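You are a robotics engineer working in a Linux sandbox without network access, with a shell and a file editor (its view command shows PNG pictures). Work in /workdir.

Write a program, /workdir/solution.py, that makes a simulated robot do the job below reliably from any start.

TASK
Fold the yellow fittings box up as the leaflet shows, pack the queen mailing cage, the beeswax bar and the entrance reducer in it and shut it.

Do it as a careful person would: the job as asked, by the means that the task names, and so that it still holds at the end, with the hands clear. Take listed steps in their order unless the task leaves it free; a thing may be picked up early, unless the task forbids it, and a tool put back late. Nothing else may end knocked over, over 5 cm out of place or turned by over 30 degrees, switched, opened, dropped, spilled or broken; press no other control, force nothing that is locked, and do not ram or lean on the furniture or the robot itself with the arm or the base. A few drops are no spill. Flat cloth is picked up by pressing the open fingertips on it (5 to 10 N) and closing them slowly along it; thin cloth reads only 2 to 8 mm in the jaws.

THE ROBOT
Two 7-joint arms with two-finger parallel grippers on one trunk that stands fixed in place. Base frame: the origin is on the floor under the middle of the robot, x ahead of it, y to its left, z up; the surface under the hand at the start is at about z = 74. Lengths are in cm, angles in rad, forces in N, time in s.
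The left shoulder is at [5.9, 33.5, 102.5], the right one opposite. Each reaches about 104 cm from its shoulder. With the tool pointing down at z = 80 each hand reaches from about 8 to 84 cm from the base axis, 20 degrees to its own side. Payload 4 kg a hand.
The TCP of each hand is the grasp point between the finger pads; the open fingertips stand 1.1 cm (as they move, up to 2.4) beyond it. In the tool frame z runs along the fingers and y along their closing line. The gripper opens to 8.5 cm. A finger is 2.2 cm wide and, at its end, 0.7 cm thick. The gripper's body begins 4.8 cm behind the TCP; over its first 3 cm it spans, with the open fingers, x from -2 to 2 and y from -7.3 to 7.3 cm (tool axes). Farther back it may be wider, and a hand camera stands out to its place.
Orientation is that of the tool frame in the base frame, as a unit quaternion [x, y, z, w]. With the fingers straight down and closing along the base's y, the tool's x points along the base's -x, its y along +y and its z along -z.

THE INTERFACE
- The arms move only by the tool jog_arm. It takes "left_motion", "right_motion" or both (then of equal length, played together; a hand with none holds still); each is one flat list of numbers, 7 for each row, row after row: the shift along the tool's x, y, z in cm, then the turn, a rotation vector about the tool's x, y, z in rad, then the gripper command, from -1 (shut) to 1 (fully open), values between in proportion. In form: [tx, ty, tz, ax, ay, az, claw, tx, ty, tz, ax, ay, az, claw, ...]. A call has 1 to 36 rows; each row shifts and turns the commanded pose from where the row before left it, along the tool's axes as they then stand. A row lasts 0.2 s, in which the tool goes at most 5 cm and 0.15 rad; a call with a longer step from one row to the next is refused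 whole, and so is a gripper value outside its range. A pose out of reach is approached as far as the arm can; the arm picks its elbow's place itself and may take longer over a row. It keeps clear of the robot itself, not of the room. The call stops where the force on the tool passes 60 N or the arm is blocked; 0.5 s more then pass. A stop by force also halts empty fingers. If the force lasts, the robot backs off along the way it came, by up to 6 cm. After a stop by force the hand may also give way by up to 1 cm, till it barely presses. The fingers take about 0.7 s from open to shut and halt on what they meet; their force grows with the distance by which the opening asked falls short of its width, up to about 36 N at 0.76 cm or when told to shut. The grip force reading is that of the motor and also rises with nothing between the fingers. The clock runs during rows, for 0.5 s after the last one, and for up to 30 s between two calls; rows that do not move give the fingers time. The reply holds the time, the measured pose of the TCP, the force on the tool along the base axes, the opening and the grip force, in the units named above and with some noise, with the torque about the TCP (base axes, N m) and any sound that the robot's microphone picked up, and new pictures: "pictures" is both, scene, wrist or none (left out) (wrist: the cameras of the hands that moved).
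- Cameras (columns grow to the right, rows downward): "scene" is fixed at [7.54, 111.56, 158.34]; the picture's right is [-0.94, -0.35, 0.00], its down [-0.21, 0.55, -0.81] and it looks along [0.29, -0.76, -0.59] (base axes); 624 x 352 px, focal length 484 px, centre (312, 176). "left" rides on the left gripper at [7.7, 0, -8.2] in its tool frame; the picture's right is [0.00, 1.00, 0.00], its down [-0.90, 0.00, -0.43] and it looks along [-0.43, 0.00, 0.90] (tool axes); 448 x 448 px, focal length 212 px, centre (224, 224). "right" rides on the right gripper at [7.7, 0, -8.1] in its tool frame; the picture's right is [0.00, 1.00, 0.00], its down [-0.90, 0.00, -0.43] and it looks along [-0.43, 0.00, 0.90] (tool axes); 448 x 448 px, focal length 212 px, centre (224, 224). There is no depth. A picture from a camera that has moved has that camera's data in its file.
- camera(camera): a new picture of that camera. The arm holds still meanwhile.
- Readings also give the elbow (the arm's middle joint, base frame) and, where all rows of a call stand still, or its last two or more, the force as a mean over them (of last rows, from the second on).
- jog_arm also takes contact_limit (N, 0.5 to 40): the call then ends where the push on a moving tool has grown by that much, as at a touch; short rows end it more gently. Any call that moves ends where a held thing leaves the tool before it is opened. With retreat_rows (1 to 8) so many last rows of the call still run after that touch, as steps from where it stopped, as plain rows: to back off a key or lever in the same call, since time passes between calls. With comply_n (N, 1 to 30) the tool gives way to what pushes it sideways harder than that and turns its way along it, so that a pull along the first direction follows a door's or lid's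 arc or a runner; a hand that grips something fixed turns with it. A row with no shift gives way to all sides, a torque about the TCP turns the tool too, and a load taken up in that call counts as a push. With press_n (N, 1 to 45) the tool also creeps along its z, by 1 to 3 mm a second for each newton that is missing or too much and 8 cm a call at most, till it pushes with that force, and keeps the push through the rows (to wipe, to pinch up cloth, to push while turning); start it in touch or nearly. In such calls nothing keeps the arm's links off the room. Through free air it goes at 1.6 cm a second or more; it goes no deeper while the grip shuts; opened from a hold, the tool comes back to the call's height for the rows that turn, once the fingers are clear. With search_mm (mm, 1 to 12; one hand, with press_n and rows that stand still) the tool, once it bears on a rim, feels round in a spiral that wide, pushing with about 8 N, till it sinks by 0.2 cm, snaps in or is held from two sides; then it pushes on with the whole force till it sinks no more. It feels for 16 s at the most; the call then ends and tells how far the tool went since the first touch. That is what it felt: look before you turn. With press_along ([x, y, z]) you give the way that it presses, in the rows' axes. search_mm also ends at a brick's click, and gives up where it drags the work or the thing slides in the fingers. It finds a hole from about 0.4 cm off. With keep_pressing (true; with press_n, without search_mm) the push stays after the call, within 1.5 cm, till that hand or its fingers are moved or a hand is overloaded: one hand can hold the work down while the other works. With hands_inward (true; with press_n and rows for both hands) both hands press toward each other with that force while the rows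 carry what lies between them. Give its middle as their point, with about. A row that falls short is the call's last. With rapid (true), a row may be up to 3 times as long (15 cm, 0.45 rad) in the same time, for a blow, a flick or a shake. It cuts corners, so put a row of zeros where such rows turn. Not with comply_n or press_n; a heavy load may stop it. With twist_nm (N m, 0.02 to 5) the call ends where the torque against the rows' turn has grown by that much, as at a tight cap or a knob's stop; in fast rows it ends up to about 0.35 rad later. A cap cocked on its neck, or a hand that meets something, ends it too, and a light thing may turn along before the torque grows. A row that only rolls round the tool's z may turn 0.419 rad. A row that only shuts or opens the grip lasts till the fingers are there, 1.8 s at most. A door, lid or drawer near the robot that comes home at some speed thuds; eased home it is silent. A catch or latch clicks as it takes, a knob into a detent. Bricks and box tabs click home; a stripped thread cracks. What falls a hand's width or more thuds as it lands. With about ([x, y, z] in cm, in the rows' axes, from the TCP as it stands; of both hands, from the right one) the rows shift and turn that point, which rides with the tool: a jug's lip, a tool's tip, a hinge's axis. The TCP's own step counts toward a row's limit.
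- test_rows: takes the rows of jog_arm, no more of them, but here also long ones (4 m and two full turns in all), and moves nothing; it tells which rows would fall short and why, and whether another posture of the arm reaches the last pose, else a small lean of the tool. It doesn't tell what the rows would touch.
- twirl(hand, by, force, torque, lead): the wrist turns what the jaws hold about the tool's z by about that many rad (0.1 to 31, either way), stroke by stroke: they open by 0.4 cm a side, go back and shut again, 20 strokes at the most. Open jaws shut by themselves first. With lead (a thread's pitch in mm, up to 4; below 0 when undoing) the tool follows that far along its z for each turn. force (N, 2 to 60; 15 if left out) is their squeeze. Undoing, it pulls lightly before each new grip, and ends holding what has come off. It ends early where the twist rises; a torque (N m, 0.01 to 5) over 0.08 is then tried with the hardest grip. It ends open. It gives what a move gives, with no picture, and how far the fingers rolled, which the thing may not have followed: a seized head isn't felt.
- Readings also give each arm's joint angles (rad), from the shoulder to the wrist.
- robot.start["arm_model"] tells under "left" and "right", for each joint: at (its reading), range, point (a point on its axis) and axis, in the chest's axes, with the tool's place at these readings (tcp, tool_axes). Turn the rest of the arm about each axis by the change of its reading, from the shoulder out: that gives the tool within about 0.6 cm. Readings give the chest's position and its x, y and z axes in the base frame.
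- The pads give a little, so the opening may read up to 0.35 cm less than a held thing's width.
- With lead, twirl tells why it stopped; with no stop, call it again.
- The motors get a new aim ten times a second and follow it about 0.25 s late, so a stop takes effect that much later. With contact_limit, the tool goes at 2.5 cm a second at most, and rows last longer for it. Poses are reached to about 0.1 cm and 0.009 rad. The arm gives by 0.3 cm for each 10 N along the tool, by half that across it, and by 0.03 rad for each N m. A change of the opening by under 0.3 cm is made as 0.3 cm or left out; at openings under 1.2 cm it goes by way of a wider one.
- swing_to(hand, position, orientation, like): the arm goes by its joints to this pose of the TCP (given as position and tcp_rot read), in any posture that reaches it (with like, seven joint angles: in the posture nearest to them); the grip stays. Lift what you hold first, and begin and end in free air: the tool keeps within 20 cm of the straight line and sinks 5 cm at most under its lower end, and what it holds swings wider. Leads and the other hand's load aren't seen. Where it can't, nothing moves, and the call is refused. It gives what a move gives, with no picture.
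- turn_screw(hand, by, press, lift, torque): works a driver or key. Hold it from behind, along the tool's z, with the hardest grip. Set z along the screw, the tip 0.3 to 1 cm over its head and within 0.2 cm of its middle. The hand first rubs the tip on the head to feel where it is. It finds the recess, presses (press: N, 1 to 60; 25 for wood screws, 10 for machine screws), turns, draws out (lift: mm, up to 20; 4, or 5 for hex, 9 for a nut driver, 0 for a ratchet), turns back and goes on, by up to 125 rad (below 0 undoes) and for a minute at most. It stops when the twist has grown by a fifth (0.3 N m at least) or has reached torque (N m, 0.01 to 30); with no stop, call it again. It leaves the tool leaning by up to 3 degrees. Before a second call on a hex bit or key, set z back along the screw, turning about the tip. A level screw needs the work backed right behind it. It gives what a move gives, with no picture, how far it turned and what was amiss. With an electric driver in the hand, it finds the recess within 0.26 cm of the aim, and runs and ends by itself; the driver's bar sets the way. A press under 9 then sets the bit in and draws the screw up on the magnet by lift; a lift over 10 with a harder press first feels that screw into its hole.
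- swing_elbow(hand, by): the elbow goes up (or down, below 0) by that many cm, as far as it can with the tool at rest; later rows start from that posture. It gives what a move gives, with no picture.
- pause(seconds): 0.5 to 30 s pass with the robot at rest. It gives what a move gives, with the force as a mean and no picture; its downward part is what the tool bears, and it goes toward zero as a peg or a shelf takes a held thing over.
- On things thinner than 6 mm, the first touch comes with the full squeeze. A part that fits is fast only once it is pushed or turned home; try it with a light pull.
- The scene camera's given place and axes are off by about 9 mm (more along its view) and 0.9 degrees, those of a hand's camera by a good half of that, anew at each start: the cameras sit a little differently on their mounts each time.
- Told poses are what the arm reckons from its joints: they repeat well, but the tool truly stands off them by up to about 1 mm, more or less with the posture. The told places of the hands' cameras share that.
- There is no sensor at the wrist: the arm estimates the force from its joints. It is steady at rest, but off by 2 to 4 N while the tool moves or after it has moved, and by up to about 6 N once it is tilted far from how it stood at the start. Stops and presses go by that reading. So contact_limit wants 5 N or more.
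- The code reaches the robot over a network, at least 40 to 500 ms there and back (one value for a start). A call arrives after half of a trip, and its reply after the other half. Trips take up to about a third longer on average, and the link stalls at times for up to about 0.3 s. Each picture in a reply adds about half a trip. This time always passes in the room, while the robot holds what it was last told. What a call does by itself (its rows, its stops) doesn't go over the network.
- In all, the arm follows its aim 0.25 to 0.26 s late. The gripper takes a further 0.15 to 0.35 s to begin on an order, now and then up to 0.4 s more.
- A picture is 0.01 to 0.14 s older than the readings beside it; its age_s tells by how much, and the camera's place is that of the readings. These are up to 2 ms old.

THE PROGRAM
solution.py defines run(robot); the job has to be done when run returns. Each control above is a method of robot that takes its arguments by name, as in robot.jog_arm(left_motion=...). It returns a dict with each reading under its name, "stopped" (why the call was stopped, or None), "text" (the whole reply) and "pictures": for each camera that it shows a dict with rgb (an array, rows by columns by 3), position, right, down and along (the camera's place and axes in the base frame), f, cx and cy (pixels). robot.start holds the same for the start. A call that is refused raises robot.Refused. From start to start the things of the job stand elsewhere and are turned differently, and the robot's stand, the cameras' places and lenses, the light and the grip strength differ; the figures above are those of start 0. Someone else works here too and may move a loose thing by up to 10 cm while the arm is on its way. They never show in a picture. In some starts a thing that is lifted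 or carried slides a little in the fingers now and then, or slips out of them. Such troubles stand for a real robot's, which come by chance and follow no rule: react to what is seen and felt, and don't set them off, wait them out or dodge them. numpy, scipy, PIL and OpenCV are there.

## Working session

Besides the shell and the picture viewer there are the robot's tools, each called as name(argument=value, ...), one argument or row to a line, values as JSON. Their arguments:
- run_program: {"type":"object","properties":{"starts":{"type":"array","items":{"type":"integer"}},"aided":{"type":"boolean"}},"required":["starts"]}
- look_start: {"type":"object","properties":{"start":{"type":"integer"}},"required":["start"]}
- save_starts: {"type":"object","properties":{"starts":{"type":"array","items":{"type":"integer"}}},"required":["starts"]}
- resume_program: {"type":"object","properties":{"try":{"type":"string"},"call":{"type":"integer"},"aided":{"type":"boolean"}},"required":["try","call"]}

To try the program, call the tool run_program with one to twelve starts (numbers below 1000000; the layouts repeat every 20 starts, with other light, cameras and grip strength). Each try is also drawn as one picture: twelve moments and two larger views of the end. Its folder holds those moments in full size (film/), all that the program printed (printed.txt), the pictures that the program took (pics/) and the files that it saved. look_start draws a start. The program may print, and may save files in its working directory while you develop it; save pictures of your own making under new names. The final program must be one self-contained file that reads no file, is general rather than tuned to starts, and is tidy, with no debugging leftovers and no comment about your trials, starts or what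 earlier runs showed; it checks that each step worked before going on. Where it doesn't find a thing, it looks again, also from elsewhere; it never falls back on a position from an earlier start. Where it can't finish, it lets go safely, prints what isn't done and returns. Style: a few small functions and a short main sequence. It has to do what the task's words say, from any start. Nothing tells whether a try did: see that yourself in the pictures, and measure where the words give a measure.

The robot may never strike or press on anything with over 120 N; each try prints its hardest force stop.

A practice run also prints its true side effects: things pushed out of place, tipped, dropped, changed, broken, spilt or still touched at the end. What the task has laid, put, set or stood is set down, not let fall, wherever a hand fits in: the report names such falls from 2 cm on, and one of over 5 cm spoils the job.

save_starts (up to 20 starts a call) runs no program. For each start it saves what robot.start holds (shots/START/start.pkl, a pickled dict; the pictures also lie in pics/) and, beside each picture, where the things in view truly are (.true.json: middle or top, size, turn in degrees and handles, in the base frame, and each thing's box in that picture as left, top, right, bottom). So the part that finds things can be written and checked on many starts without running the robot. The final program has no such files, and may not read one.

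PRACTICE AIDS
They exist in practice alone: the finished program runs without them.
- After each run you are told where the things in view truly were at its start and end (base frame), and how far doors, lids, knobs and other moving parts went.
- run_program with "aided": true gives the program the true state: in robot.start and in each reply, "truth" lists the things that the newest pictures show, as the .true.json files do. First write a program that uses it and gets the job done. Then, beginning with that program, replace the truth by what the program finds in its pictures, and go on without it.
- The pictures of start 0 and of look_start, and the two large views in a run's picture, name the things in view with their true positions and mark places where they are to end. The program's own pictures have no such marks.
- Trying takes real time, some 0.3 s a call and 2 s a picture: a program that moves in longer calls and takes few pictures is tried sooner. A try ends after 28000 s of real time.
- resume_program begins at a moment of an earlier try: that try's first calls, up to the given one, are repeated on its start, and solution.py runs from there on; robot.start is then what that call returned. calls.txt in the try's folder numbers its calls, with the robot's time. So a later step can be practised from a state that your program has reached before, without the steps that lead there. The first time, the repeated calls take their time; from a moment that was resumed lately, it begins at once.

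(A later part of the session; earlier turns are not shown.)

run_program(
  starts=[2,14,15,16,17,18,19],
  aided=true,
)

```text
start 2: the program ran to its end; ended at 1318 s after 565 calls; force stops 0; side effects: none; picture: runs/056_start2/film.png
truly, at the start (base frame, cm): yellow fittings box middle [47.1, 25.6, 74.1], turned -9.0 degrees; queen mailing cage middle [42.2, -8.5, 75.0], turned 167.0 degrees; yellow fittings box inside top [47.1, 25.7, 74.3], turned -9.0 degrees; beeswax bar middle [42.8, 0.0, 74.9], turned 92.0 degrees; entrance reducer middle [63.9, -2.1, 74.9], turned -123.0 degrees; yellow fittings box back wall middle [48.7, 35.5, 74.1], turned to -0.0 degrees (shut 90.0, open 0.0); yellow fittings box right back ear middle [59.6, 33.7, 74.1], turned to 0.0 degrees (shut 90.0, open 0.0); yellow fittings box lid middle [50.3, 44.9, 74.1], turned to 0.0 degrees (shut 90.0, open 0.0); yellow fittings box right lid wing middle [60.2, 43.6, 74.1], turned to 0.0 degrees (shut 90.0, open 0.0); yellow fittings box right side middle [58.0, 23.8, 74.1], turned to 0.0 degrees (shut 90.0, open 0.0); yellow fittings box left back ear middle [37.8, 37.2, 74.1], turned to 0.0 degrees (shut 90.0, open 0.0); yellow fittings box left lid wing middle [40.4, 46.8, 74.1], turned to 0.0 degrees (shut 90.0, open 0.0); yellow fittings box left side middle [36.2, 27.3, 74.1], turned to 0.0 degrees (shut 90.0, open 0.0); yellow fittings box lid flap middle [51.7, 53.9, 74.1], turned to 0.0 degrees (shut 90.0, open 0.0); yellow fittings box front wall middle [45.5, 15.6, 74.1], turned to -0.0 degrees (shut 90.0, open 0.0); fittings box leaflet middle [80.0, 40.5, 87.3], turned -74.0 degrees
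truly, at the end (base frame, cm): yellow fittings box inside top [44.0, 20.1, 74.3], turned 0.0 degrees; yellow fittings box wall top middle [44.0, 12.6, 79.0], turned to 85.5 degrees (shut 90.0, open 0.0); yellow fittings box front wall middle [44.0, 12.2, 76.6], turned to 89.4 degrees (shut 90.0, open 0.0); yellow fittings box inner wall middle [44.0, 12.9, 76.6], turned to 93.6 degrees (shut 90.0, open 0.0); yellow fittings box lid flap middle [44.0, 13.4, 76.4], turned to 84.9 degrees (shut 90.0, open 0.0); yellow fittings box lid middle [44.0, 20.6, 78.7], turned to 94.7 degrees (shut 90.0, open 0.0); yellow fittings box back wall middle [44.0, 27.7, 76.6], turned to 87.5 degrees (shut 90.0, open 0.0); yellow fittings box right side middle [52.7, 19.9, 76.6], turned to 89.6 degrees (shut 90.0, open 0.0); yellow fittings box right lid wing middle [52.3, 20.4, 76.8], turned to 88.2 degrees (shut 90.0, open 0.0); yellow fittings box left lid wing middle [35.8, 20.4, 76.8], turned to 88.3 degrees (shut 90.0, open 0.0); yellow fittings box left side middle [35.3, 19.9, 76.6], turned to 89.6 degrees (shut 90.0, open 0.0); fittings box leaflet middle [80.0, 40.5, 87.3], turned -74.0 degrees
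truly, parts that move: yellow fittings box back wall turns from 90 (shut) to 0 (open) degrees: -0 at the start, -1.2 to 90.5 on the way, 87.5 at the end; yellow fittings box right back ear turns from 90 (shut) to 0 (open) degrees: 0 at the start, -73.1 to 90.1 on the way, 89.5 at the end; yellow fittings box lid turns from 90 (shut) to 0 (open) degrees: 0 at the start, -0.4 to 94.7 on the way, 94.7 at the end; yellow fittings box right lid wing turns from 90 (shut) to 0 (open) degrees: 0 at the start, 0 to 108.9 on the way, 88.2 at the end; yellow fittings box right side turns from 90 (shut) to 0 (open) degrees: 0 at the start, 0 to 159.6 on the way, 89.6 at the end; yellow fittings box left back ear turns from 90 (shut) to 0 (open) degrees: 0 at the start, -74.1 to 89.5 on the way, 89.5 at the end; yellow fittings box left lid wing turns from 90 (shut) to 0 (open) degrees: 0 at the start, 0 to 110.9 on the way, 88.3 at the end; yellow fittings box left side turns from 90 (shut) to 0 (open) degrees: 0 at the start, 0 to 159.7 on the way, 89.6 at the end

start 14: the program ran to its end; ended at 1315 s after 627 calls; force stops 0; side effects: none; picture: runs/056_start14/film.png
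truly, at the start (base frame, cm): yellow fittings box middle [42.9, 17.8, 74.1], turned -26.0 degrees; queen mailing cage middle [46.0, -13.7, 75.0], turned 101.0 degrees; yellow fittings box inside top [42.9, 17.9, 74.3], turned -26.0 degrees; beeswax bar middle [63.9, -2.9, 74.9], turned 176.0 degrees; entrance reducer middle [43.9, -1.2, 75.2], turned 69.0 degrees; yellow fittings box lid middle [51.5, 35.4, 74.1], turned to 0.0 degrees (shut 90.0, open 0.0); yellow fittings box right lid wing middle [60.6, 31.3, 74.1], turned to 0.0 degrees (shut 90.0, open 0.0); yellow fittings box back wall middle [47.3, 26.8, 74.1], turned to -0.0 degrees (shut 90.0, open 0.0); yellow fittings box lid flap middle [55.4, 43.6, 74.1], turned to 0.0 degrees (shut 90.0, open 0.0); yellow fittings box right back ear middle [57.2, 21.9, 74.1], turned to 0.0 degrees (shut 90.0, open 0.0); yellow fittings box left lid wing middle [42.6, 40.1, 74.1], turned to 0.0 degrees (shut 90.0, open 0.0); yellow fittings box left back ear middle [37.3, 31.6, 74.1], turned to 0.0 degrees (shut 90.0, open 0.0); yellow fittings box right side middle [52.8, 12.9, 74.1], turned to 0.0 degrees (shut 90.0, open 0.0); yellow fittings box left side middle [32.9, 22.6, 74.1], turned to -0.0 degrees (shut 90.0, open 0.0); fittings box leaflet middle [82.5, 25.0, 87.3], turned -81.0 degrees; yellow fittings box right front ear middle [48.3, 3.7, 74.1], turned to -0.0 degrees (shut 90.0, open 0.0)
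truly, at the end (base frame, cm): yellow fittings box inside top [43.8, 19.7, 74.3], turned 0.0 degrees; yellow fittings box wall top middle [43.8, 12.2, 79.0], turned to 85.2 degrees (shut 90.0, open 0.0); yellow fittings box front wall middle [43.8, 11.9, 76.6], turned to 89.4 degrees (shut 90.0, open 0.0); yellow fittings box inner wall middle [43.8, 12.6, 76.6], turned to 94.1 degrees (shut 90.0, open 0.0); yellow fittings box lid flap middle [43.8, 13.0, 76.3], turned to 84.4 degrees (shut 90.0, open 0.0); yellow fittings box lid middle [43.8, 20.3, 78.6], turned to 95.1 degrees (shut 90.0, open 0.0); yellow fittings box back wall middle [43.8, 27.3, 76.6], turned to 87.5 degrees (shut 90.0, open 0.0); yellow fittings box right side middle [52.4, 19.6, 76.6], turned to 89.7 degrees (shut 90.0, open 0.0); yellow fittings box left lid wing middle [35.5, 20.0, 76.8], turned to 88.4 degrees (shut 90.0, open 0.0); yellow fittings box left side middle [35.1, 19.5, 76.6], turned to 89.7 degrees (shut 90.0, open 0.0); fittings box leaflet middle [82.5, 25.0, 87.3], turned -81.0 degrees
truly, parts that move: yellow fittings box lid turns from 90 (shut) to 0 (open) degrees: 0 at the start, -0.4 to 95.1 on the way, 95.1 at the end; yellow fittings box right lid wing turns from 90 (shut) to 0 (open) degrees: 0 at the start, 0 to 107.6 on the way, 88.3 at the end; yellow fittings box back wall turns from 90 (shut) to 0 (open) degrees: -0 at the start, -1.4 to 90.5 on the way, 87.5 at the end; yellow fittings box lid flap turns from 90 (shut) to 0 (open) degrees: 0 at the start, 0 to 102.4 on the way, 84.4 at the end; yellow fittings box right back ear turns from 90 (shut) to 0 (open) degrees: 0 at the start, -74.5 to 90 on the way, 89.5 at the end; yellow fittings box left lid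 wing turns from 90 (shut) to 0 (open) degrees: 0 at the start, 0 to 113.5 on the way, 88.4 at the end; yellow fittings box left back ear turns from 90 (shut) to 0 (open) degrees: 0 at the start, -73.4 to 89.5 on the way, 89.5 at the end; yellow fittings box right side turns from 90 (shut) to 0 (open) degrees: 0 at the start, 0 to 160 on the way, 89.7 at the end

start 15: the program ran to its end; ended at 1161 s after 558 calls; force stops 0; side effects: none; picture: runs/056_start15/film.png
truly, at the start (base frame, cm): yellow fittings box middle [47.7, 9.1, 74.1], turned -17.0 degrees; queen mailing cage middle [34.6, -13.4, 75.0], turned -100.0 degrees; yellow fittings box inside top [47.8, 9.2, 74.3], turned -17.0 degrees; beeswax bar middle [48.8, -16.7, 74.9], turned -59.0 degrees; entrance reducer middle [72.4, -8.4, 74.9], turned -179.0 degrees; yellow fittings box back wall middle [50.6, 18.7, 74.1], turned to -0.0 degrees (shut 90.0, open 0.0); yellow fittings box lid middle [53.3, 27.9, 74.1], turned to 0.0 degrees (shut 90.0, open 0.0); yellow fittings box left back ear middle [40.0, 21.8, 74.1], turned to 0.0 degrees (shut 90.0, open 0.0); yellow fittings box left lid wing middle [43.8, 31.0, 74.1], turned to 0.0 degrees (shut 90.0, open 0.0); yellow fittings box right back ear middle [61.2, 15.5, 74.1], turned to 0.0 degrees (shut 90.0, open 0.0); yellow fittings box right lid wing middle [63.0, 25.3, 74.1], turned to 0.0 degrees (shut 90.0, open 0.0); yellow fittings box left side middle [37.1, 12.2, 74.1], turned to 0.0 degrees (shut 90.0, open 0.0); yellow fittings box lid flap middle [55.9, 36.6, 74.1], turned to 0.0 degrees (shut 90.0, open 0.0); yellow fittings box right side middle [58.4, 5.9, 74.1], turned to 0.0 degrees (shut 90.0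, open 0.0); fittings box leaflet middle [80.1, 16.1, 87.3], turned -86.0 degrees; yellow fittings box front wall middle [44.9, -0.6, 74.1], turned to -0.0 degrees (shut 90.0, open 0.0)
truly, at the end (base frame, cm): yellow fittings box inside top [44.1, 20.2, 74.3], turned -1.0 degrees; yellow fittings box wall top middle [44.1, 12.7, 79.0], turned to 83.9 degrees (shut 90.0, open 0.0); yellow fittings box front wall middle [44.1, 12.4, 76.6], turned to 89.4 degrees (shut 90.0, open 0.0); yellow fittings box lid flap middle [44.1, 13.5, 76.9], turned to 86.5 degrees (shut 90.0, open 0.0); yellow fittings box inner wall middle [44.1, 13.1, 76.7], turned to 95.2 degrees (shut 90.0, open 0.0); yellow fittings box lid middle [44.1, 20.8, 78.9], turned to 93.1 degrees (shut 90.0, open 0.0); yellow fittings box back wall middle [44.2, 27.8, 76.6], turned to 87.4 degrees (shut 90.0, open 0.0); yellow fittings box right lid wing middle [52.4, 20.4, 77.1], turned to 88.3 degrees (shut 90.0, open 0.0); yellow fittings box right side middle [52.8, 20.0, 76.6], turned to 89.3 degrees (shut 90.0, open 0.0); yellow fittings box left lid wing middle [35.9, 20.6, 77.1], turned to 88.4 degrees (shut 90.0, open 0.0); yellow fittings box left side middle [35.5, 20.1, 76.6], turned to 89.3 degrees (shut 90.0, open 0.0); fittings box leaflet middle [80.1, 16.1, 87.3], turned -86.0 degrees; wedge middle [41.7, 79.0, 79.1], turned -90.0 degrees; slotted separator middle [54.0, 78.5, 78.7], turned -90.0 degrees; follower board middle [59.0, 78.5, 81.7], turned -90.0 degrees; board rack middle [56.5, 78.5, 76.1], turned -90.0 degrees
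truly, parts that move: yellow fittings box back wall turns from 90 (shut) to 0 (open) degrees: -0 at the start, -1.9 to 90.5 on the way, 87.4 at the end; yellow fittings box lid turns from 90 (shut) to 0 (open) degrees: 0 at the start, -0.8 to 93.1 on the way, 93.1 at the end; yellow fittings box left back ear turns from 90 (shut) to 0 (open) degrees: 0 at the start, -71.9 to 89.4 on the way, 89.4 at the end; yellow fittings box left lid wing turns from 90 (shut) to 0 (open) degrees: 0 at the start, 0 to 110.5 on the way, 88.4 at the end; yellow fittings box right back ear turns from 90 (shut) to 0 (open) degrees: 0 at the start, -74 to 90 on the way, 89.5 at the end; yellow fittings box right lid wing turns from 90 (shut) to 0 (open) degrees: 0 at the start, 0 to 111.2 on the way, 88.3 at the end; yellow fittings box left side turns from 90 (shut) to 0 (open) degrees: 0 at the start, 0 to 159.2 on the way, 89.3 at the end; yellow fittings box lid flap turns from 90 (shut) to 0 (open) degrees: 0 at the start, 0 to 97 on the way, 86.5 at the end

start 16: the program ran to its end; ended at 1242 s after 619 calls; force stops 1, the hardest at 60 N; side effects: none; picture: runs/056_start16/film.png
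truly, at the start (base frame, cm): yellow fittings box middle [35.7, 20.1, 74.1], turned 7.0 degrees; queen mailing cage middle [56.1, -3.7, 75.0], turned -153.0 degrees; yellow fittings box inside top [35.7, 20.3, 74.3], turned 7.0 degrees; beeswax bar middle [36.9, -4.1, 74.9], turned 31.0 degrees; entrance reducer middle [44.8, -19.3, 74.9], turned -11.0 degrees; fittings box leaflet middle [67.1, 27.4, 87.3], turned -88.0 degrees; yellow fittings box right back ear middle [45.5, 31.4, 74.1], turned to 0.0 degrees (shut 90.0, open 0.0); yellow fittings box right side middle [46.7, 21.5, 74.1], turned to 0.0 degrees (shut 90.0, open 0.0); yellow fittings box right lid wing middle [43.2, 41.1, 74.1], turned to 0.0 degrees (shut 90.0, open 0.0); yellow fittings box inner wall middle [37.6, 4.7, 74.1], turned to 0.0 degrees (shut 90.0, open 0.0); yellow fittings box back wall middle [34.5, 30.1, 74.1], turned to -0.0 degrees (shut 90.0, open 0.0); yellow fittings box right front ear middle [48.0, 11.3, 74.1], turned to -0.0 degrees (shut 90.0, open 0.0); yellow fittings box wall top middle [37.3, 7.4, 74.1], turned to -0.0 degrees (shut 90.0, open 0.0); yellow fittings box lid middle [33.3, 39.6, 74.1], turned to 0.0 degrees (shut 90.0, open 0.0); yellow fittings box front wall middle [37.0, 10.1, 74.1], turned to -0.0 degrees (shut 90.0, open 0.0); yellow fittings box lid flap middle [32.2, 48.6, 74.1], turned to 0.0 degrees (shut 90.0, open 0.0)
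truly, at the end (base frame, cm): yellow fittings box inside top [38.3, 20.2, 74.3], turned 0.0 degrees; yellow fittings box wall top middle [38.3, 12.7, 79.0], turned to 85.5 degrees (shut 90.0, open 0.0); yellow fittings box front wall middle [38.3, 12.4, 76.6], turned to 89.4 degrees (shut 90.0, open 0.0); yellow fittings box inner wall middle [38.3, 13.1, 76.6], turned to 93.7 degrees (shut 90.0, open 0.0); yellow fittings box lid flap middle [38.3, 13.5, 76.6], turned to 85.4 degrees (shut 90.0, open 0.0); yellow fittings box lid middle [38.3, 20.8, 78.7], turned to 94.2 degrees (shut 90.0, open 0.0); yellow fittings box back wall middle [38.3, 27.8, 76.6], turned to 87.5 degrees (shut 90.0, open 0.0); yellow fittings box right side middle [47.0, 20.0, 76.6], turned to 89.5 degrees (shut 90.0, open 0.0); yellow fittings box left lid wing middle [30.0, 20.5, 76.9], turned to 88.2 degrees (shut 90.0, open 0.0); yellow fittings box left side middle [29.6, 20.1, 76.6], turned to 89.5 degrees (shut 90.0, open 0.0); fittings box leaflet middle [67.1, 27.4, 87.3], turned -88.0 degrees
truly, parts that move: yellow fittings box right back ear turns from 90 (shut) to 0 (open) degrees: 0 at the start, -71.4 to 90.1 on the way, 89.4 at the end; yellow fittings box right side turns from 90 (shut) to 0 (open) degrees: 0 at the start, 0 to 159 on the way, 89.5 at the end; yellow fittings box right lid wing turns from 90 (shut) to 0 (open) degrees: 0 at the start, 0 to 112.8 on the way, 88.3 at the end; yellow fittings box inner wall turns from 90 (shut) to 0 (open) degrees: 0 at the start, -0.7 to 120.8 on the way, 93.7 at the end; yellow fittings box back wall turns from 90 (shut) to 0 (open) degrees: -0 at the start, -1.8 to 90.5 on the way, 87.5 at the end; yellow fittings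 box right front ear turns from 90 (shut) to 0 (open) degrees: -0 at the start, -71.5 to 107.2 on the way, 89.6 at the end; yellow fittings box wall top turns from 90 (shut) to 0 (open) degrees: -0 at the start, -0 to 94.3 on the way, 85.5 at the end; yellow fittings box lid turns from 90 (shut) to 0 (open) degrees: 0 at the start, -0.7 to 94.2 on the way, 94.2 at the end
fold_side: stopped in row 7 (left hand): the force on the tool passed its limit at 60 N (the readings are from after the stop); the commanded pose is now the measured one

start 17: the program ran to its end; ended at 1237 s after 623 calls; force stops 1, the hardest at 60 N; side effects: none; picture: runs/056_start17/film.png
truly, at the start (base frame, cm): yellow fittings box middle [57.3, 8.9, 74.1], turned -15.0 degrees; queen mailing cage middle [38.3, -14.6, 75.0], turned -157.0 degrees; yellow fittings box inside top [57.4, 9.0, 74.3], turned -15.0 degrees; beeswax bar middle [53.1, -20.6, 74.9], turned 161.0 degrees; entrance reducer middle [65.3, -29.7, 74.9], turned -176.0 degrees; yellow fittings box left side middle [46.6, 11.6, 74.1], turned to 0.0 degrees (shut 90.0, open 0.0); yellow fittings box left back ear middle [49.2, 21.3, 74.1], turned to 0.0 degrees (shut 90.0, open 0.0); yellow fittings box back wall middle [59.9, 18.6, 74.1], turned to -0.0 degrees (shut 90.0, open 0.0); yellow fittings box left front ear middle [44.0, 1.7, 74.1], turned to -0.0 degrees (shut 90.0, open 0.0); yellow fittings box front wall middle [54.8, -0.9, 74.1], turned to -0.0 degrees (shut 90.0, open 0.0); yellow fittings box left lid wing middle [52.6, 30.7, 74.1], turned to 0.0 degrees (shut 90.0, open 0.0); yellow fittings box right side middle [68.0, 6.1, 74.1], turned to 0.0 degrees (shut 90.0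, open 0.0); yellow fittings box wall top middle [54.1, -3.5, 74.1], turned to -0.0 degrees (shut 90.0, open 0.0); yellow fittings box lid middle [62.3, 27.8, 74.1], turned to 0.0 degrees (shut 90.0, open 0.0); yellow fittings box right back ear middle [70.5, 15.8, 74.1], turned to 0.0 degrees (shut 90.0, open 0.0); yellow fittings box inner wall middle [53.4, -6.2, 74.1], turned to 0.0 degrees (shut 90.0, open 0.0)
truly, at the end (base frame, cm): yellow fittings box inside top [43.6, 15.1, 74.3], turned -1.0 degrees; yellow fittings box wall top middle [43.5, 7.6, 79.0], turned to 84.8 degrees (shut 90.0, open 0.0); yellow fittings box front wall middle [43.5, 7.3, 76.6], turned to 89.4 degrees (shut 90.0, open 0.0); yellow fittings box lid flap middle [43.5, 8.4, 76.8], turned to 86.3 degrees (shut 90.0, open 0.0); yellow fittings box inner wall middle [43.5, 8.0, 76.6], turned to 94.3 degrees (shut 90.0, open 0.0); yellow fittings box lid middle [43.6, 15.7, 78.9], turned to 93.3 degrees (shut 90.0, open 0.0); yellow fittings box back wall middle [43.7, 22.7, 76.6], turned to 87.4 degrees (shut 90.0, open 0.0); yellow fittings box right side middle [52.2, 14.8, 76.6], turned to 89.3 degrees (shut 90.0, open 0.0); yellow fittings box left lid wing middle [35.3, 15.5, 77.0], turned to 88.5 degrees (shut 90.0, open 0.0); yellow fittings box left side middle [34.9, 15.1, 76.6], turned to 89.3 degrees (shut 90.0, open 0.0); fittings box leaflet middle [83.0, 18.9, 87.3], turned -101.0 degrees; slotted separator middle [54.0, 73.5, 78.7], turned -90.0 degrees; follower board middle [59.0, 73.5, 81.7], turned -90.0 degrees; board rack middle [56.5, 73.5, 76.1], turned -90.0 degrees
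truly, parts that move: yellow fittings box left side turns from 90 (shut) to 0 (open) degrees: 0 at the start, 0 to 159.4 on the way, 89.3 at the end; yellow fittings box left back ear turns from 90 (shut) to 0 (open) degrees: 0 at the start, -72.4 to 89.4 on the way, 89.4 at the end; yellow fittings box back wall turns from 90 (shut) to 0 (open) degrees: -0 at the start, -2 to 90.5 on the way, 87.4 at the end; yellow fittings box left front ear turns from 90 (shut) to 0 (open) degrees: -0 at the start, -72.4 to 106.2 on the way, 89.6 at the end; yellow fittings box front wall turns from 90 (shut) to 0 (open) degrees: -0 at the start, -0.1 to 92.5 on the way, 89.4 at the end; yellow fittings box left lid wing turns from 90 (shut) to 0 (open) degrees: 0 at the start, 0 to 112.9 on the way, 88.5 at the end; yellow fittings box right side turns from 90 (shut) to 0 (open) degrees: 0 at the start, 0 to 159.9 on the way, 89.3 at the end; yellow fittings box wall top turns from 90 (shut) to 0 (open) degrees: -0 at the start, -0 to 94 on the way, 84.8 at the end
clear_away: the thing is no longer where it was
clear_away: the thing is no longer where it was

start 18: the program ran to its end; ended at 1239 s after 591 calls; force stops 0; side effects: none; picture: runs/056_start18/film.png
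truly, at the start (base frame, cm): yellow fittings box middle [44.7, 12.0, 74.1], turned 10.0 degrees; queen mailing cage middle [42.7, -16.2, 75.0], turned -27.0 degrees; yellow fittings box inside top [44.7, 12.2, 74.3], turned 10.0 degrees; beeswax bar middle [60.9, -1.8, 74.9], turned 25.0 degrees; entrance reducer middle [54.4, -15.3, 74.9], turned 39.0 degrees; yellow fittings box inner wall middle [47.5, -3.2, 74.1], turned to 0.0 degrees (shut 90.0, open 0.0); yellow fittings box wall top middle [47.0, -0.6, 74.1], turned to -0.0 degrees (shut 90.0, open 0.0); yellow fittings box back wall middle [42.9, 21.9, 74.1], turned to -0.0 degrees (shut 90.0, open 0.0); yellow fittings box right back ear middle [53.8, 23.8, 74.1], turned to 0.0 degrees (shut 90.0, open 0.0); yellow fittings box front wall middle [46.5, 2.1, 74.1], turned to -0.0 degrees (shut 90.0, open 0.0); yellow fittings box right lid wing middle [51.0, 33.4, 74.1], turned to 0.0 degrees (shut 90.0, open 0.0); yellow fittings box lid middle [41.2, 31.3, 74.1], turned to 0.0 degrees (shut 90.0, open 0.0); yellow fittings box left front ear middle [35.7, 0.0, 74.1], turned to -0.0 degrees (shut 90.0, open 0.0); yellow fittings box right front ear middle [57.4, 3.9, 74.1], turned to -0.0 degrees (shut 90.0, open 0.0); yellow fittings box right side middle [55.6, 14.0, 74.1], turned to 0.0 degrees (shut 90.0, open 0.0); fittings box leaflet middle [72.8, 36.8, 87.3], turned -87.0 degrees
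truly, at the end (base frame, cm): yellow fittings box inside top [43.9, 20.3, 74.3], turned 0.0 degrees; yellow fittings box wall top middle [43.9, 12.8, 79.0], turned to 84.0 degrees (shut 90.0, open 0.0); yellow fittings box front wall middle [43.9, 12.5, 76.6], turned to 89.4 degrees (shut 90.0, open 0.0); yellow fittings box inner wall middle [43.9, 13.2, 76.7], turned to 95.1 degrees (shut 90.0, open 0.0); yellow fittings box lid flap middle [43.9, 13.7, 76.6], turned to 85.6 degrees (shut 90.0, open 0.0); yellow fittings box lid middle [43.9, 20.9, 78.8], turned to 94.0 degrees (shut 90.0, open 0.0); yellow fittings box back wall middle [43.9, 27.9, 76.6], turned to 87.4 degrees (shut 90.0, open 0.0); yellow fittings box right side middle [52.6, 20.2, 76.6], turned to 89.5 degrees (shut 90.0, open 0.0); yellow fittings box left lid wing middle [35.7, 20.6, 76.9], turned to 88.1 degrees (shut 90.0, open 0.0); yellow fittings box left side middle [35.3, 20.2, 76.6], turned to 89.5 degrees (shut 90.0, open 0.0); fittings box leaflet middle [72.8, 36.8, 87.3], turned -87.0 degrees
truly, parts that move: yellow fittings box inner wall turns from 90 (shut) to 0 (open) degrees: 0 at the start, 0 to 121.4 on the way, 95.1 at the end; yellow fittings box wall top turns from 90 (shut) to 0 (open) degrees: -0 at the start, -0 to 94.7 on the way, 84 at the end; yellow fittings box back wall turns from 90 (shut) to 0 (open) degrees: -0 at the start, -1.4 to 90.5 on the way, 87.4 at the end; yellow fittings box right back ear turns from 90 (shut) to 0 (open) degrees: 0 at the start, -71.2 to 90.1 on the way, 89.4 at the end; yellow fittings box front wall turns from 90 (shut) to 0 (open) degrees: -0 at the start, -0.1 to 92 on the way, 89.4 at the end; yellow fittings box right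 lid wing turns from 90 (shut) to 0 (open) degrees: 0 at the start, 0 to 110.9 on the way, 88.2 at the end; yellow fittings box lid turns from 90 (shut) to 0 (open) degrees: 0 at the start, -1.4 to 94 on the way, 94 at the end; yellow fittings box left front ear turns from 90 (shut) to 0 (open) degrees: -0 at the start, -73.9 to 105.5 on the way, 89.6 at the end
clear_away: stopped in row 13 (right hand): the held thing left the tool; the commanded pose is now the measured one

start 19: the program ran to its end; ended at 1125 s after 559 calls; force stops 0; side effects: none; picture: runs/056_start19/film.png
truly, at the start (base frame, cm): yellow fittings box middle [43.4, 14.0, 74.1], turned -15.0 degrees; queen mailing cage middle [43.5, -12.7, 75.0], turned 53.0 degrees; yellow fittings box inside top [43.5, 14.2, 74.3], turned -15.0 degrees; beeswax bar middle [60.6, -10.8, 74.9], turned -135.0 degrees; entrance reducer middle [57.0, -19.0, 74.9], turned -9.0 degrees; yellow fittings box right side middle [54.1, 11.2, 74.1], turned to 0.0 degrees (shut 90.0, open 0.0); yellow fittings box right back ear middle [56.7, 20.9, 74.1], turned to 0.0 degrees (shut 90.0, open 0.0); yellow fittings box back wall middle [46.0, 23.8, 74.1], turned to -0.0 degrees (shut 90.0, open 0.0); yellow fittings box right front ear middle [51.5, 1.3, 74.1], turned to -0.0 degrees (shut 90.0, open 0.0); yellow fittings box front wall middle [40.9, 4.3, 74.1], turned to -0.0 degrees (shut 90.0, open 0.0); yellow fittings box right lid wing middle [58.2, 30.8, 74.1], turned to 0.0 degrees (shut 90.0, open 0.0); yellow fittings box wall top middle [40.2, 1.6, 74.1], turned to -0.0 degrees (shut 90.0, open 0.0); yellow fittings box lid middle [48.4, 33.0, 74.1], turned to 0.0 degrees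 (shut 90.0, open 0.0); yellow fittings box left side middle [32.7, 16.8, 74.1], turned to 0.0 degrees (shut 90.0, open 0.0); yellow fittings box inner wall middle [39.5, -1.0, 74.1], turned to 0.0 degrees (shut 90.0, open 0.0); yellow fittings box left back ear middle [35.3, 26.5, 74.1], turned to 0.0 degrees (shut 90.0, open 0.0)
truly, at the end (base frame, cm): yellow fittings box inside top [43.7, 20.0, 74.3], turned 0.0 degrees; yellow fittings box wall top middle [43.7, 12.5, 79.0], turned to 86.0 degrees (shut 90.0, open 0.0); yellow fittings box front wall middle [43.7, 12.2, 76.6], turned to 89.4 degrees (shut 90.0, open 0.0); yellow fittings box inner wall middle [43.7, 12.9, 76.6], turned to 93.2 degrees (shut 90.0, open 0.0); yellow fittings box lid flap middle [43.7, 13.3, 76.3], turned to 84.5 degrees (shut 90.0, open 0.0); yellow fittings box lid middle [43.7, 20.5, 78.6], turned to 95.1 degrees (shut 90.0, open 0.0); yellow fittings box back wall middle [43.8, 27.6, 76.6], turned to 87.5 degrees (shut 90.0, open 0.0); yellow fittings box right side middle [52.4, 19.8, 76.6], turned to 89.7 degrees (shut 90.0, open 0.0); yellow fittings box right lid wing middle [52.0, 20.3, 76.8], turned to 88.2 degrees (shut 90.0, open 0.0); yellow fittings box left lid wing middle [35.5, 20.3, 76.8], turned to 88.1 degrees (shut 90.0, open 0.0); yellow fittings box left side middle [35.1, 19.9, 76.6], turned to 89.7 degrees (shut 90.0, open 0.0); fittings box leaflet middle [82.5, 17.6, 87.3], turned -100.0 degrees; slotted separator middle [54.0, 78.5, 78.7], turned -90.0 degrees; follower board middle [59.0, 78.5, 81.7], turned -90.0 degrees; board rack middle [56.5, 78.5, 76.1], turned -90.0 degrees
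truly, parts that move: yellow fittings box right side turns from 90 (shut) to 0 (open) degrees: 0 at the start, 0 to 159.8 on the way, 89.7 at the end; yellow fittings box right back ear turns from 90 (shut) to 0 (open) degrees: 0 at the start, -73.7 to 90.1 on the way, 89.5 at the end; yellow fittings box back wall turns from 90 (shut) to 0 (open) degrees: -0 at the start, -1.3 to 90.5 on the way, 87.5 at the end; yellow fittings box right front ear turns from 90 (shut) to 0 (open) degrees: -0 at the start, -73.7 to 105.8 on the way, 89.6 at the end; yellow fittings box front wall turns from 90 (shut) to 0 (open) degrees: -0 at the start, -0.1 to 92.5 on the way, 89.4 at the end; yellow fittings box right lid wing turns from 90 (shut) to 0 (open) degrees: 0 at the start, 0 to 108.9 on the way, 88.2 at the end; yellow fittings box wall top turns from 90 (shut) to 0 (open) degrees: -0 at the start, -0 to 94.7 on the way, 86 at the end; yellow fittings box lid turns from 90 (shut) to 0 (open) degrees: 0 at the start, -0.5 to 95.1 on the way, 95.1 at the end
```

```bash
cd /workdir; for k in 2 14 15 16 17 18 19; do echo "== $k"; grep -E "=>|!!|look|ELBOW|pack|clear|shut|work |slide|wide|STOP|roll|DONE|FAIL|^t " runs/056_start$k/log.txt | cut -c1-260; done
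```

```text
== 2
   wide search [47.34 24.79 -9.59] q 0.85
   work [44. 20.  0.] [-0.03 -0.31  0.  ]
41 clear the blank's way: 3:q0.2b0.1 4:q!42,-8b0.2 => False
64 clear the blank's way: 5:q0.2b0.6 5:e0.3 6:q0.3b0.2 6:e0.1 7: 7:e0.2 8:q0.2b0.3 8:
73 slide the blank to the: [ 3.2  5.7 -9.2]
209 roll the front wall ov: FW=5/9,WT=21/14(28 q0.69)
  338 look38 [43.89 20.19  0.37] moved [0.05 0.18 0.02] err [0.06 0.36 0.06] q 0.77
477 pack the queen mailing: 55:q0.2b0.6 56:q0.3b0.6
495 pack the beeswax bar: 58:b0.5 59:b0.2
515 pack the entrance redu: 61:e0.3 62:e0.1
537 shut the lid: BW=28,LID=6/4(65 q0.64) BW=86/88,LID=95/95(66 q0.93) NW=83(66 q0.92) FW=66/88(66 q0.92)
DONE
t 1316 rms [0.06 0.16 0.11]
== 14
   wide search [ 42.86  18.15 -26.17] q 0.92
   work [44. 20.  0.] [-0.24 -0.15  0.  ]
37 clear the blank's way: 3:q0.4b0.1 3:e0.3 4:e0.3 => False
63 clear the blank's way: 5:q0.3b0.1 5:e0.3 6:q0.2b0.3 7:b0.3 => False
86 clear the blank's way: 8:q0.4b0.3 8:e0.3 9:q0.4 9:e0.4 10: 10: 11:q0.2b0.3 11:
95 slide the blank to the: [ -0.9  -2.1 -25.7] [1.2 1.4 3.1]
  300 look36 [43.82 19.42 -0.98] moved [-0.07 -0.31  1.08] err [0.05 0.32 0.2 ] q 0.77
256 roll the front wall ov: FW=-0/11,WT=31/14(35 q0.71)
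  305 look37 [43.85 19.42 -0.83] moved [ 0.04 -0.    0.16] err [0.09 0.32 0.41] q 0.74
  336 look41 [43.82 19.58 -0.71] moved [0.04 0.01 0.16] err [0.06 0.32 0.34] q 0.66
  390 look45 [44.   20.38 -0.27] moved [ 0.06  0.12 -0.1 ] err [ 0.08  0.37 -0.32] q 0.76
  428 look50 [43.97 20.47 -0.49] moved [ 0.01  0.11 -0.19] err [ 0.04  0.34 -0.12] q 0.85
542 pack the queen mailing: 64:q0.5b0.3 65:q0.3b0.4
560 pack the beeswax bar: 67:b0.3 68:b0.4
  592 look72 [43.93 19.84 -0.59] moved [ 0.29 -0.18  0.21] err [0.06 0.03 0.04] q 0.48
579 pack the entrance redu: 70:e0.3 71:e0.3
  604 look73 [44.07 20.13 -0.53] moved [0.14 0.29 0.06] err [0.2  0.31 0.1 ] q 0.68
  609 look74 [43.93 20.14 -0.88] moved [-0.15  0.02 -0.36] err [ 0.06  0.33 -0.26] q 0.62
598 shut the lid: BW=23,LID=14/8(74 q0.62) BW=86/88,LID=96/95(75 q0.91) NW=81(75 q0.91) FW=67/88(75 q0.91)
DONE
t 1314 rms [0.08 0.19 0.16]
== 15
   wide search [ 48.46   8.32 -16.45] q 0.83
2 survey the table: ELBOW -5
   work [44. 20.  0.] [ 0.1  -0.09  0.  ]
34 clear the blank's way: 3:q0.1b0.2 3: 4:b0.1 4:e0.2 5:b0.1 5: 6:q0.1b0.1 6:
45 slide the blank to the: [  3.7 -10.9 -16.5] [0.2 0.9 5.8]
199 roll the front wall ov: FW=4/10,WT=25/13(28 q0.72)
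469 pack the queen mailing: 55:q0.1b0.2 56:q0.0b0.0
487 pack the beeswax bar: 58:b0.1 59:b0.1
506 pack the entrance redu: 61: 62:e0.2 63:e0.1
529 shut the lid: BW=26,LID=9/8(66 q0.63) BW=86/87,LID=93/93(67 q0.93) NW=83(67 q0.93) FW=66/88(67 q0.93)
DONE
t 1161 rms [0.03 0.08 0.16]
== 16
   wide search [35.9  20.34  7.3 ] q 0.82
   work [38. 20.  0.] [ 0.15 -0.15  0.  ]
34 clear the blank's way: 3:q0.2b0.2 4:b0.2 => False
57 clear the blank's way: 5:q0.2b0.4 5: 6:q0.1b0.0 6:e0.4 7: 7: 8: 8:e0.1
66 slide the blank to the: [-2.4  0.2  7. ]
   111 STOP stopped in row 7 (left hand): the force on the tool passed its limit at 60 N (the readings are from after the stop); the commanded pose is now the measured one
96 fold up the near side: => TROUBLE
  !! fold_side: stopped in row 7 (left hand): the force on the tool passed its limit at 60 N (the readings are from after the stop); the commanded pose is now the measured one
234 roll the front wall ov: FW=-4/0,WT=10/6(31 q0.78) FW=3/14,WT=29/11(33 q0.72)
528 pack the queen mailing: 60:q0.1b0.1 61:q0.2b0.3
547 pack the beeswax bar: 63:b0.4 64:b0.2
  583 look69 [38.09 20.   -0.27] moved [ 0.33 -0.04  0.09] err [-0.14  0.11 -0.21] q 0.49
566 pack the entrance redu: 66: 67:e0.4 68:e0.2
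589 shut the lid: BW=26,LID=9/8(71 q0.65) BW=87/88,LID=95/94(72 q0.93) NW=81(72 q0.93) FW=66/88(72 q0.93)
DONE
t 1241 rms [0.09 0.09 0.1 ]
== 17
   wide search [ 57.9   10.21 -14.44] q 0.63
2 survey the table: ELBOW -9
   work [44. 15.  0.] [-0.15 -0.09  0.  ]
38 clear the blank's way: 3:q0.2 3: 4:b0.5 4:e0.6 5: 5: 6:q0.4b!57,-5b0.7 7:b0.3 8:b!64,-17b0.5 => False
65 clear the blank's way: 9:q0.3b0.3 9: 10: 10:e0.6 11: 11: 12:q0.3q!57,-5b0.3 13: => TROUBLE
  !! clear_away: the thing is no longer where it was
85 clear the blank's way: 15:q0.3b0.3 15: 16: 16:e0.6 17: 17: 18:q0.4q!57,-5b0.3 19: => TROUBLE
  !! clear_away: the thing is no longer where it was
104 clear the blank's way: 21:q0.3b0.3 21: 22: 22:e0.5 23: 23: 24:q0.4b0.3 24:
   125 STOP stopped in row 31 (left hand): the force on the tool passed its limit at 60 N (the readings are from after the stop); the commanded pose is now the measured one
   wide search [48.87 14.88 -1.92] q 0.94
112 slide the blank to the: [ 13.5  -6.  -14.4] [ 4.9 -0.2 -1.9]
265 roll the front wall ov: FW=9/11,WT=15/13(46 q0.77)
  313 look48 [44.31 15.1   1.84] moved [ 0.23 -0.14  0.64] err [0.29 0.04 0.95] q 0.81
  344 look52 [44.31 15.18  2.55] moved [ 0.27 -0.06  0.78] err [0.35 0.12 0.8 ] q 0.79
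  512 look71 [44.56 15.61  1.13] moved [ 0.28 -0.04  0.65] err [0.32 0.05 0.76] q 0.71
536 pack the queen mailing: 73:q0.3b0.4 74:q0.2b0.3
554 pack the beeswax bar: 76:b0.3 77:b!51,-22b0.4
574 pack the entrance redu: 79: 80:e0.5 81:e0.3
595 shut the lid: BW=26,LID=10/8(84 q0.67) BW=86/87,LID=96/93(85 q0.91) NW=109(85 q0.91) FW=55/88(85 q0.90)
DONE
t 1236 rms [0.14 0.1  0.3 ]
== 18
   wide search [44.92 12.12 10.83] q 0.89
   work [44. 20.  0.] [ 0.06 -0.01  0.  ]
38 clear the blank's way: 3:q0.3b0.2 4:b0.2 => TROUBLE
  !! clear_away: stopped in row 13 (right hand): the held thing left the tool; the commanded pose is now the measured one
65 clear the blank's way: 6:q0.3b!62,-12 6: 7:q0.1b0.0 7: 8:q0.3 8: 9:q0.2 9:e0.1
73 slide the blank to the: [ 0.7 -8.  10.1] [-0.2  0.9 -4.5]
226 roll the front wall ov: FW=4/11,WT=24/13(31 q0.68)
  287 look35 [44.97 20.02  1.16] moved [ 0.44 -0.11  0.53] err [ 0.31 -0.12  0.81] q 0.61
  509 look60 [43.89 20.04 -0.28] moved [ 0.03 -0.13  0.21] err [-0.04 -0.12  0.03] q 0.46
497 pack the queen mailing: 58:q0.3b!62,-12 59:q0.2
516 pack the beeswax bar: 61:b!62,-12 62:b0.2
535 pack the entrance redu: 64: 65: 66: 67:e0.2 68:e0.0
562 shut the lid: BW=23,LID=11/10(71 q0.60) BW=87/87,LID=94/94(72 q0.95) NW=81(72 q0.94) FW=80/88(72 q0.94)
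DONE
t 1239 rms [0.07 0.06 0.2 ]
== 19
   wide search [ 43.56  14.47 -14.44] q 0.80
   work [44. 20.  0.] [-0.15 -0.03  0.  ]
38 clear the blank's way: 3:q0.3b0.3 3:e0.2 4:q0.4b0.3 4: 5:q!44,-12 5: 6:q0.3 6:e0.1
49 slide the blank to the: [ -0.5  -5.9 -14.7] [0.7 1.5 6.3]
210 roll the front wall ov: FW=4/11,WT=25/14(30 q0.69)
475 pack the queen mailing: 57:q0.3b0.2 58:q0.2b0.1
493 pack the beeswax bar: 60:b0.2 61:b0.4
  525 look65 [43.77 19.8  -0.61] moved [ 0.2  -0.17  0.3 ] err [0.05 0.01 0.12] q 0.49
512 pack the entrance redu: 63:e0.2 64:e0.2
531 shut the lid: BW=26,LID=10/7(67 q0.62) BW=87/88,LID=96/95(68 q0.93) NW=81(68 q0.93) FW=66/88(68 q0.93)
DONE
t 1124 rms [0.07 0.12 0.13]
```

```bash
cd /workdir; awk '$1>=100 && $1<=113' runs/056_start16/moves.txt | cut -c1-120; echo;  awk '$1>=112 && $1<=130' runs/056_start17/moves.txt | cut -c1-190; echo; for r in runs/05[346]_*; do grep -E "pry_up" $r/moves.txt | awk '{print}' | sed -n '2,4p' | cut -c1-100 | tr '\n' '|' | sed 's/ \[[^]]*$//' ; echo; done | cut -c1-330 | head -20
```

```text
100 travel l tip [ 5.47 -0.02 10.95] F [ 1.  1. -2.] w 3.00  [28.91, 41.41, 136.83] [-0.318, 0.63, -0.949, 1.923, 0.644,
103 pin l tip [ 5.46 -0.12  1.43] F [ 2. -1. -0.] w 3.00  [34.81, 38.99, 132.59] [-0.18, 0.784, -0.749, 2.011, 0.852, 0.
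104 touch l tip [ 5.55 -0.03  0.3 ] F [1. 1. 0.] w 3.00 touch [35.39, 38.5, 132.01] [-0.162, 0.803, -0.719, 2.016, 0.878
105 press l tip [ 5.56 -0.07  0.24] F [-3.  5. 31.] w 3.12  [35.39, 38.1, 132.09] [-0.15, 0.799, -0.707, 2.019, 0.883, 0
106 travel r tip [-15.37  -0.1   10.99] F [ 0.  1. -1.] w 2.96  [18.6, -7.2, 133.19] [1.134, 0.756, -0.241, 1.337, 0.185
109 pry_up r tip [-15.42  -0.18   0.75] F [-0.  0. -2.] w 2.96  [20.1, -3.29, 128.8] [1.145, 0.899, -0.223, 1.422, 0.234
110 touch r tip [-15.41  -0.2    0.01] F [ 0.  2. -1.] w 2.96 touch [20.2, -3.01, 128.38] [1.145, 0.911, -0.223, 1.428, 
111 pry_up r tip [-14.17  -0.09   0.03] F [ 0.  1. -1.] w 2.96 touch [21.41, -3.21, 127.89] [1.11, 0.925, -0.241, 1.396,
112 grip l tip [ 5.82 -0.13  0.39] F [1. 1. 0.] w 4.60  [35.41, 38.11, 132.21] [-0.148, 0.798, -0.703, 2.018, 0.885, 0.6
113 let_go l tip [ 5.69 -0.18  8.42] F [ 1. -1. -1.] w 4.60  [30.31, 40.4, 136.01] [-0.265, 0.66, -0.876, 1.958, 0.696, 

113 travel l tip [ 3.05 21.91 11.05] F [-1. -1. -1.] w 3.00  [38.11, 40.39, 128.61] [-0.206, 0.909, -0.586, 1.136, 0.48, 1.225, 1.466]
114 travel r tip [ -2.1  -11.25  11.06] F [1. 1. 3.] w 3.05  [28.61, -15.38, 133.31] [0.682, 0.747, 0.161, 1.328, -0.119, 1.072, 0.808]
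116 travel r tip [ -2.16 -11.16  10.98] F [ 2. -1.  0.] w 3.05  [34.4, -23.1, 131.89] [0.356, 0.803, -0.457, 1.307, 0.36, 1.112, 0.469]
119 travel l tip [ 3.03 22.09 11.08] F [-0. -1. -2.] w 3.00  [38.09, 40.5, 128.62] [-0.209, 0.909, -0.586, 1.134, 0.482, 1.227, 1.471]
120 travel l tip [ 3.07 22.02  1.53] F [ 1. -1. -1.] w 3.00  [41.01, 40.61, 124.61] [-0.195, 1.025, -0.534, 1.22, 0.531, 1.031, 1.429]
121 touch l tip [ 3.05 21.99  0.34] F [ 0. -2.  0.] w 3.00 touch [41.4, 40.49, 123.98] [-0.192, 1.042, -0.527, 1.225, 0.538, 1.011, 1.424]
122 travel r tip [ -2.14 -11.2   10.99] F [ 1. -1.  1.] w 3.05  [34.4, -23.1, 131.89] [0.356, 0.801, -0.457, 1.307, 0.36, 1.112, 0.469]
123 travel r tip [ -2.1  -11.11   1.49] F [1. 0. 2.] w 3.05  [37.4, -21.22, 127.87] [0.379, 0.93, -0.405, 1.386, 0.408, 0.908, 0.431]
124 touch r tip [ -2.15 -11.13   0.32] F [1. 0. 2.] w 3.05 touch [37.81, -20.9, 127.32] [0.382, 0.946, -0.396, 1.393, 0.415, 0.885, 0.424]
125 _ l tip [ 3.73 22.44  0.35] F [1. 0. 4.] w 2.92 touch [31.1, 43.99, 134.4] [-0.391, 0.717, -0.398, 1.983, 0.541, 0.501, 1.101]
126 rise l tip [ 3.61 22.38 10.88] F [-1. -0. -2.] w 2.97  [23.69, 43.6, 139.08] [-0.51, 0.522, -0.562, 1.89, 0.382, 0.794, 1.236]
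127 rise r tip [  1.22 -10.81  10.79] F [ 3. -0.  3.] w 2.97  [31.8, -20.51, 133.3] [0.473, 0.757, -0.517, 1.433, 0.419, 1.04, 0.574]
128 travel l tip [ 3.09 22.04 11.04] F [-1. -0. -2.] w 2.97  [24.2, 44.1, 138.71] [-0.518, 0.541, -0.592, 1.862, 0.382, 0.853, 1.314]
129 travel r tip [ -2.07 -11.12  11.07] F [2. 1. 2.] w 2.97  [30.3, -20.42, 134.51] [0.501, 0.714, -0.506, 1.504, 0.384, 1.023, 0.466]

95 pry_up r tip [-14.12   0.05   0.09] F [-11.  -1.   1.] w 3.04  [26.0, -4.0, 125.51] [0.983, 0.997|96 pry_up r tip [-11.77   0.08   4.22] F [-12.  -4.   8.] w 3.08  [26.5, -5.5, 126.8] [0.948, 0.958,|97 pry_up r tip [-12.36   0.01   5.26] F [ 0.  1. -2.] w 3.00 touch [25.8, -5.81, 127.69]
107 pry_up r tip [-14.12  -0.16   0.05] F [-12.  -2.   3.] w 2.99  [24.9, -4.01, 126.41] [1.009, 0.9|108 pry_up r tip [-11.76  -0.18   4.15] F [-11.  -5.   9.] w 3.04  [25.48, -5.58, 127.8] [0.97, 0.93|109 pry_up r tip [-15.94  -0.23   5.23] F [-2. -2.  0.] w 2.99  [22.99, -5.7, 129.68]
148 pry_up r tip [-14.17  -0.03   0.06] F [-13.  -2.   4.] w 3.04  [26.1, -7.29, 129.08] [0.922, 0.8|149 pry_up r tip [-11.78   0.02   4.2 ] F [-13.  -5.  13.] w 3.08  [26.5, -9.11, 130.39] [0.88, 0.85|150 pry_up r tip [-11.45  -0.06   4.84] F [ 1. -1. -1.] w 3.00 touch [26.09, -9.41, 130.89]
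153 pry_up r tip [-14.13  -0.06   0.03] F [-13.   0.   1.] w 3.05  [25.79, -7.21, 129.19] [0.934, 0.|154 pry_up r tip [-11.88  -0.08   4.08] F [-14.  -3.   9.] w 3.08  [26.2, -9.01, 130.6] [0.888, 0.84|155 pry_up r tip [-16.01  -0.09   5.23] F [-1.  1.  0.] w 3.05  [23.6, -9.29, 132.41]
128 pry_up r tip [-14.17  -0.01   0.03] F [-9. -2.  1.] w 2.99  [29.01, -5.91, 125.03] [0.885, 1.014|129 pry_up r tip [-11.95  -0.08   4.1 ] F [-10.  -5.  11.] w 2.99  [29.4, -7.31, 126.3] [0.85, 0.977|130 pry_up r tip [-16.09  -0.09   5.23] F [ 1. -1.  2.] w 2.97  [26.99, -7.29, 128.3]
93 pry_up r tip [-14.21  -0.1    0.09] F [-11.  -4.   2.] w 3.05  [26.08, -4.2, 125.7] [0.976, 0.991|94 pry_up r tip [-11.89  -0.13   4.19] F [-10.  -5.   9.] w 3.08  [26.59, -5.69, 126.99] [0.941, 0.9|95 pry_up r tip [-16.09  -0.17   5.25] F [ 0. -1. -0.] w 3.00  [24.2, -5.81, 129.02]
202 pry_up r tip [-14.39  -0.18   0.06] F [-0.  0. -0.] w 2.99 touch [29.41, -6.5, 125.3] [0.864, 1.|228 pry_up r tip [-15.68  -0.07   0.88] F [0. 1. 2.] w 2.99  [28.71, -6.5, 126.1] [0.88, 0.984, -0.5|230 pry_up r tip [-14.24  -0.12   0.05] F [-10.  -1.   2.] w 2.99  [29.79, -6.49, 124.91]
152 pry_up r tip [-14.23  -0.02   0.02] F [-15.  -1.   4.] w 2.95  [26.49, -5.02, 126.31] [0.956, 0.|153 pry_up r tip [-11.95  -0.02   4.06] F [-16.  -4.   8.] w 3.04  [26.9, -6.4, 127.49] [0.922, 0.93|154 pry_up r tip [-16.09  -0.03   5.22] F [ 1.  1. -0.] w 2.95  [24.4, -6.6, 129.59]
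153 pry_up r tip [-14.27  -0.12   0.05] F [-11.  -3.   3.] w 3.00  [30.2, -9.51, 127.59] [0.789, 0.9|154 pry_up r tip [-11.9   -0.14   4.14] F [-11.  -2.   9.] w 3.00  [30.49, -11.19, 128.9] [0.747, 0.|155 pry_up r tip [-16.06  -0.16   5.27] F [ 2. -0. -0.] w 2.96  [28.0, -11.21, 130.9]
172 pry_up r tip [-14.12  -0.01   0.11] F [-12.  -1.   0.] w 3.04  [29.99, -6.59, 124.8] [0.852, 1.0|173 pry_up r tip [-11.69  -0.     4.26] F [-10.  -3.  10.] w 3.07  [30.21, -8.01, 126.11] [0.819, 0.|174 pry_up r tip [-15.89  -0.13   5.26] F [ 2. -0. -0.] w 3.01  [28.02, -8.0, 128.2]
156 pry_up r tip [-15.12  -0.23   0.07] F [-17.  -4.   3.] w 2.96  [24.29, -4.21, 127.1] [1.021, 0.9|157 pry_up r tip [-11.33  -0.24   3.7 ] F [-1. -2. -1.] w 2.99  [25.0, -5.79, 128.3] [0.979, 0.913, |158 pry_up r tip [-16.35  -0.26   5.26] F [ 1. -0.  0.] w 2.99  [22.19, -5.9, 130.29]
109 pry_up r tip [-14.07  -0.11   0.08] F [-13.  -1.   2.] w 3.05  [24.99, -4.28, 126.59] [1.004, 0.|110 pry_up r tip [-11.72  -0.15   4.18] F [-12.  -4.  10.] w 3.07  [25.57, -5.89, 128.01] [0.963, 0.|111 pry_up r tip [-15.9   -0.17   5.14] F [-0.  1. -2.] w 3.05  [23.09, -5.91, 129.8]
111 pry_up r tip [-14.17  -0.09   0.03] F [ 0.  1. -1.] w 2.96 touch [21.41, -3.21, 127.89] [1.11, 0|137 pry_up r tip [-15.44  -0.18   0.78] F [ 0.  0. -1.] w 3.00  [20.91, -3.51, 128.59] [1.121, 0.906|139 pry_up r tip [-14.09  -0.08   0.04] F [-11.  -2.   3.] w 3.04  [22.2, -3.49, 127.7]
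172 pry_up r tip [-14.28  -0.07   0.07] F [-9.  1.  4.] w 2.97  [24.69, -6.6, 129.3] [0.972, 0.883, |173 pry_up r tip [-12.04  -0.09   4.09] F [-10.  -4.  13.] w 3.05  [25.22, -8.41, 130.7] [0.927, 0.8|174 pry_up r tip [-16.21  -0.1    5.3 ] F [2. 1. 2.] w 2.97  [22.49, -8.58, 132.5]
136 pry_up r tip [-14.11   0.07   0.06] F [-12.  -3.   4.] w 3.01  [29.78, -6.2, 124.59] [0.862, 1.0|137 pry_up r tip [-11.73   0.05   4.16] F [-9. -2. 10.] w 3.04  [30.11, -7.7, 125.89] [0.827, 0.988,|138 pry_up r tip [-15.92  -0.03   5.24] F [ 2. -0.  0.] w 3.01  [27.8, -7.59, 127.91]
109 pry_up r tip [-15.55   0.13   0.04] F [-26.  -4.   3.] w 3.04  [24.7, -4.09, 126.7] [1.014, 0.96|110 pry_up r tip [-11.16   0.01   3.75] F [-0. -1.  1.] w 2.96  [25.1, -5.51, 127.99] [0.979, 0.922,|111 pry_up r tip [-16.14   0.01   5.24] F [ 0. -1. -0.] w 2.96  [22.41, -5.69, 130.01]
116 pry_up r tip [-14.21  -0.31   0.11] F [-12.  -1.   1.] w 3.01  [24.71, -5.1, 127.78] [0.998, 0.9|117 pry_up r tip [-11.86  -0.3    4.17] F [-11.  -3.   8.] w 3.08  [25.2, -6.71, 129.2] [0.958, 0.88|118 pry_up r tip [-16.1   -0.33   5.32] F [ 1.  0. -1.] w 3.01  [22.58, -7.0, 131.13]
```

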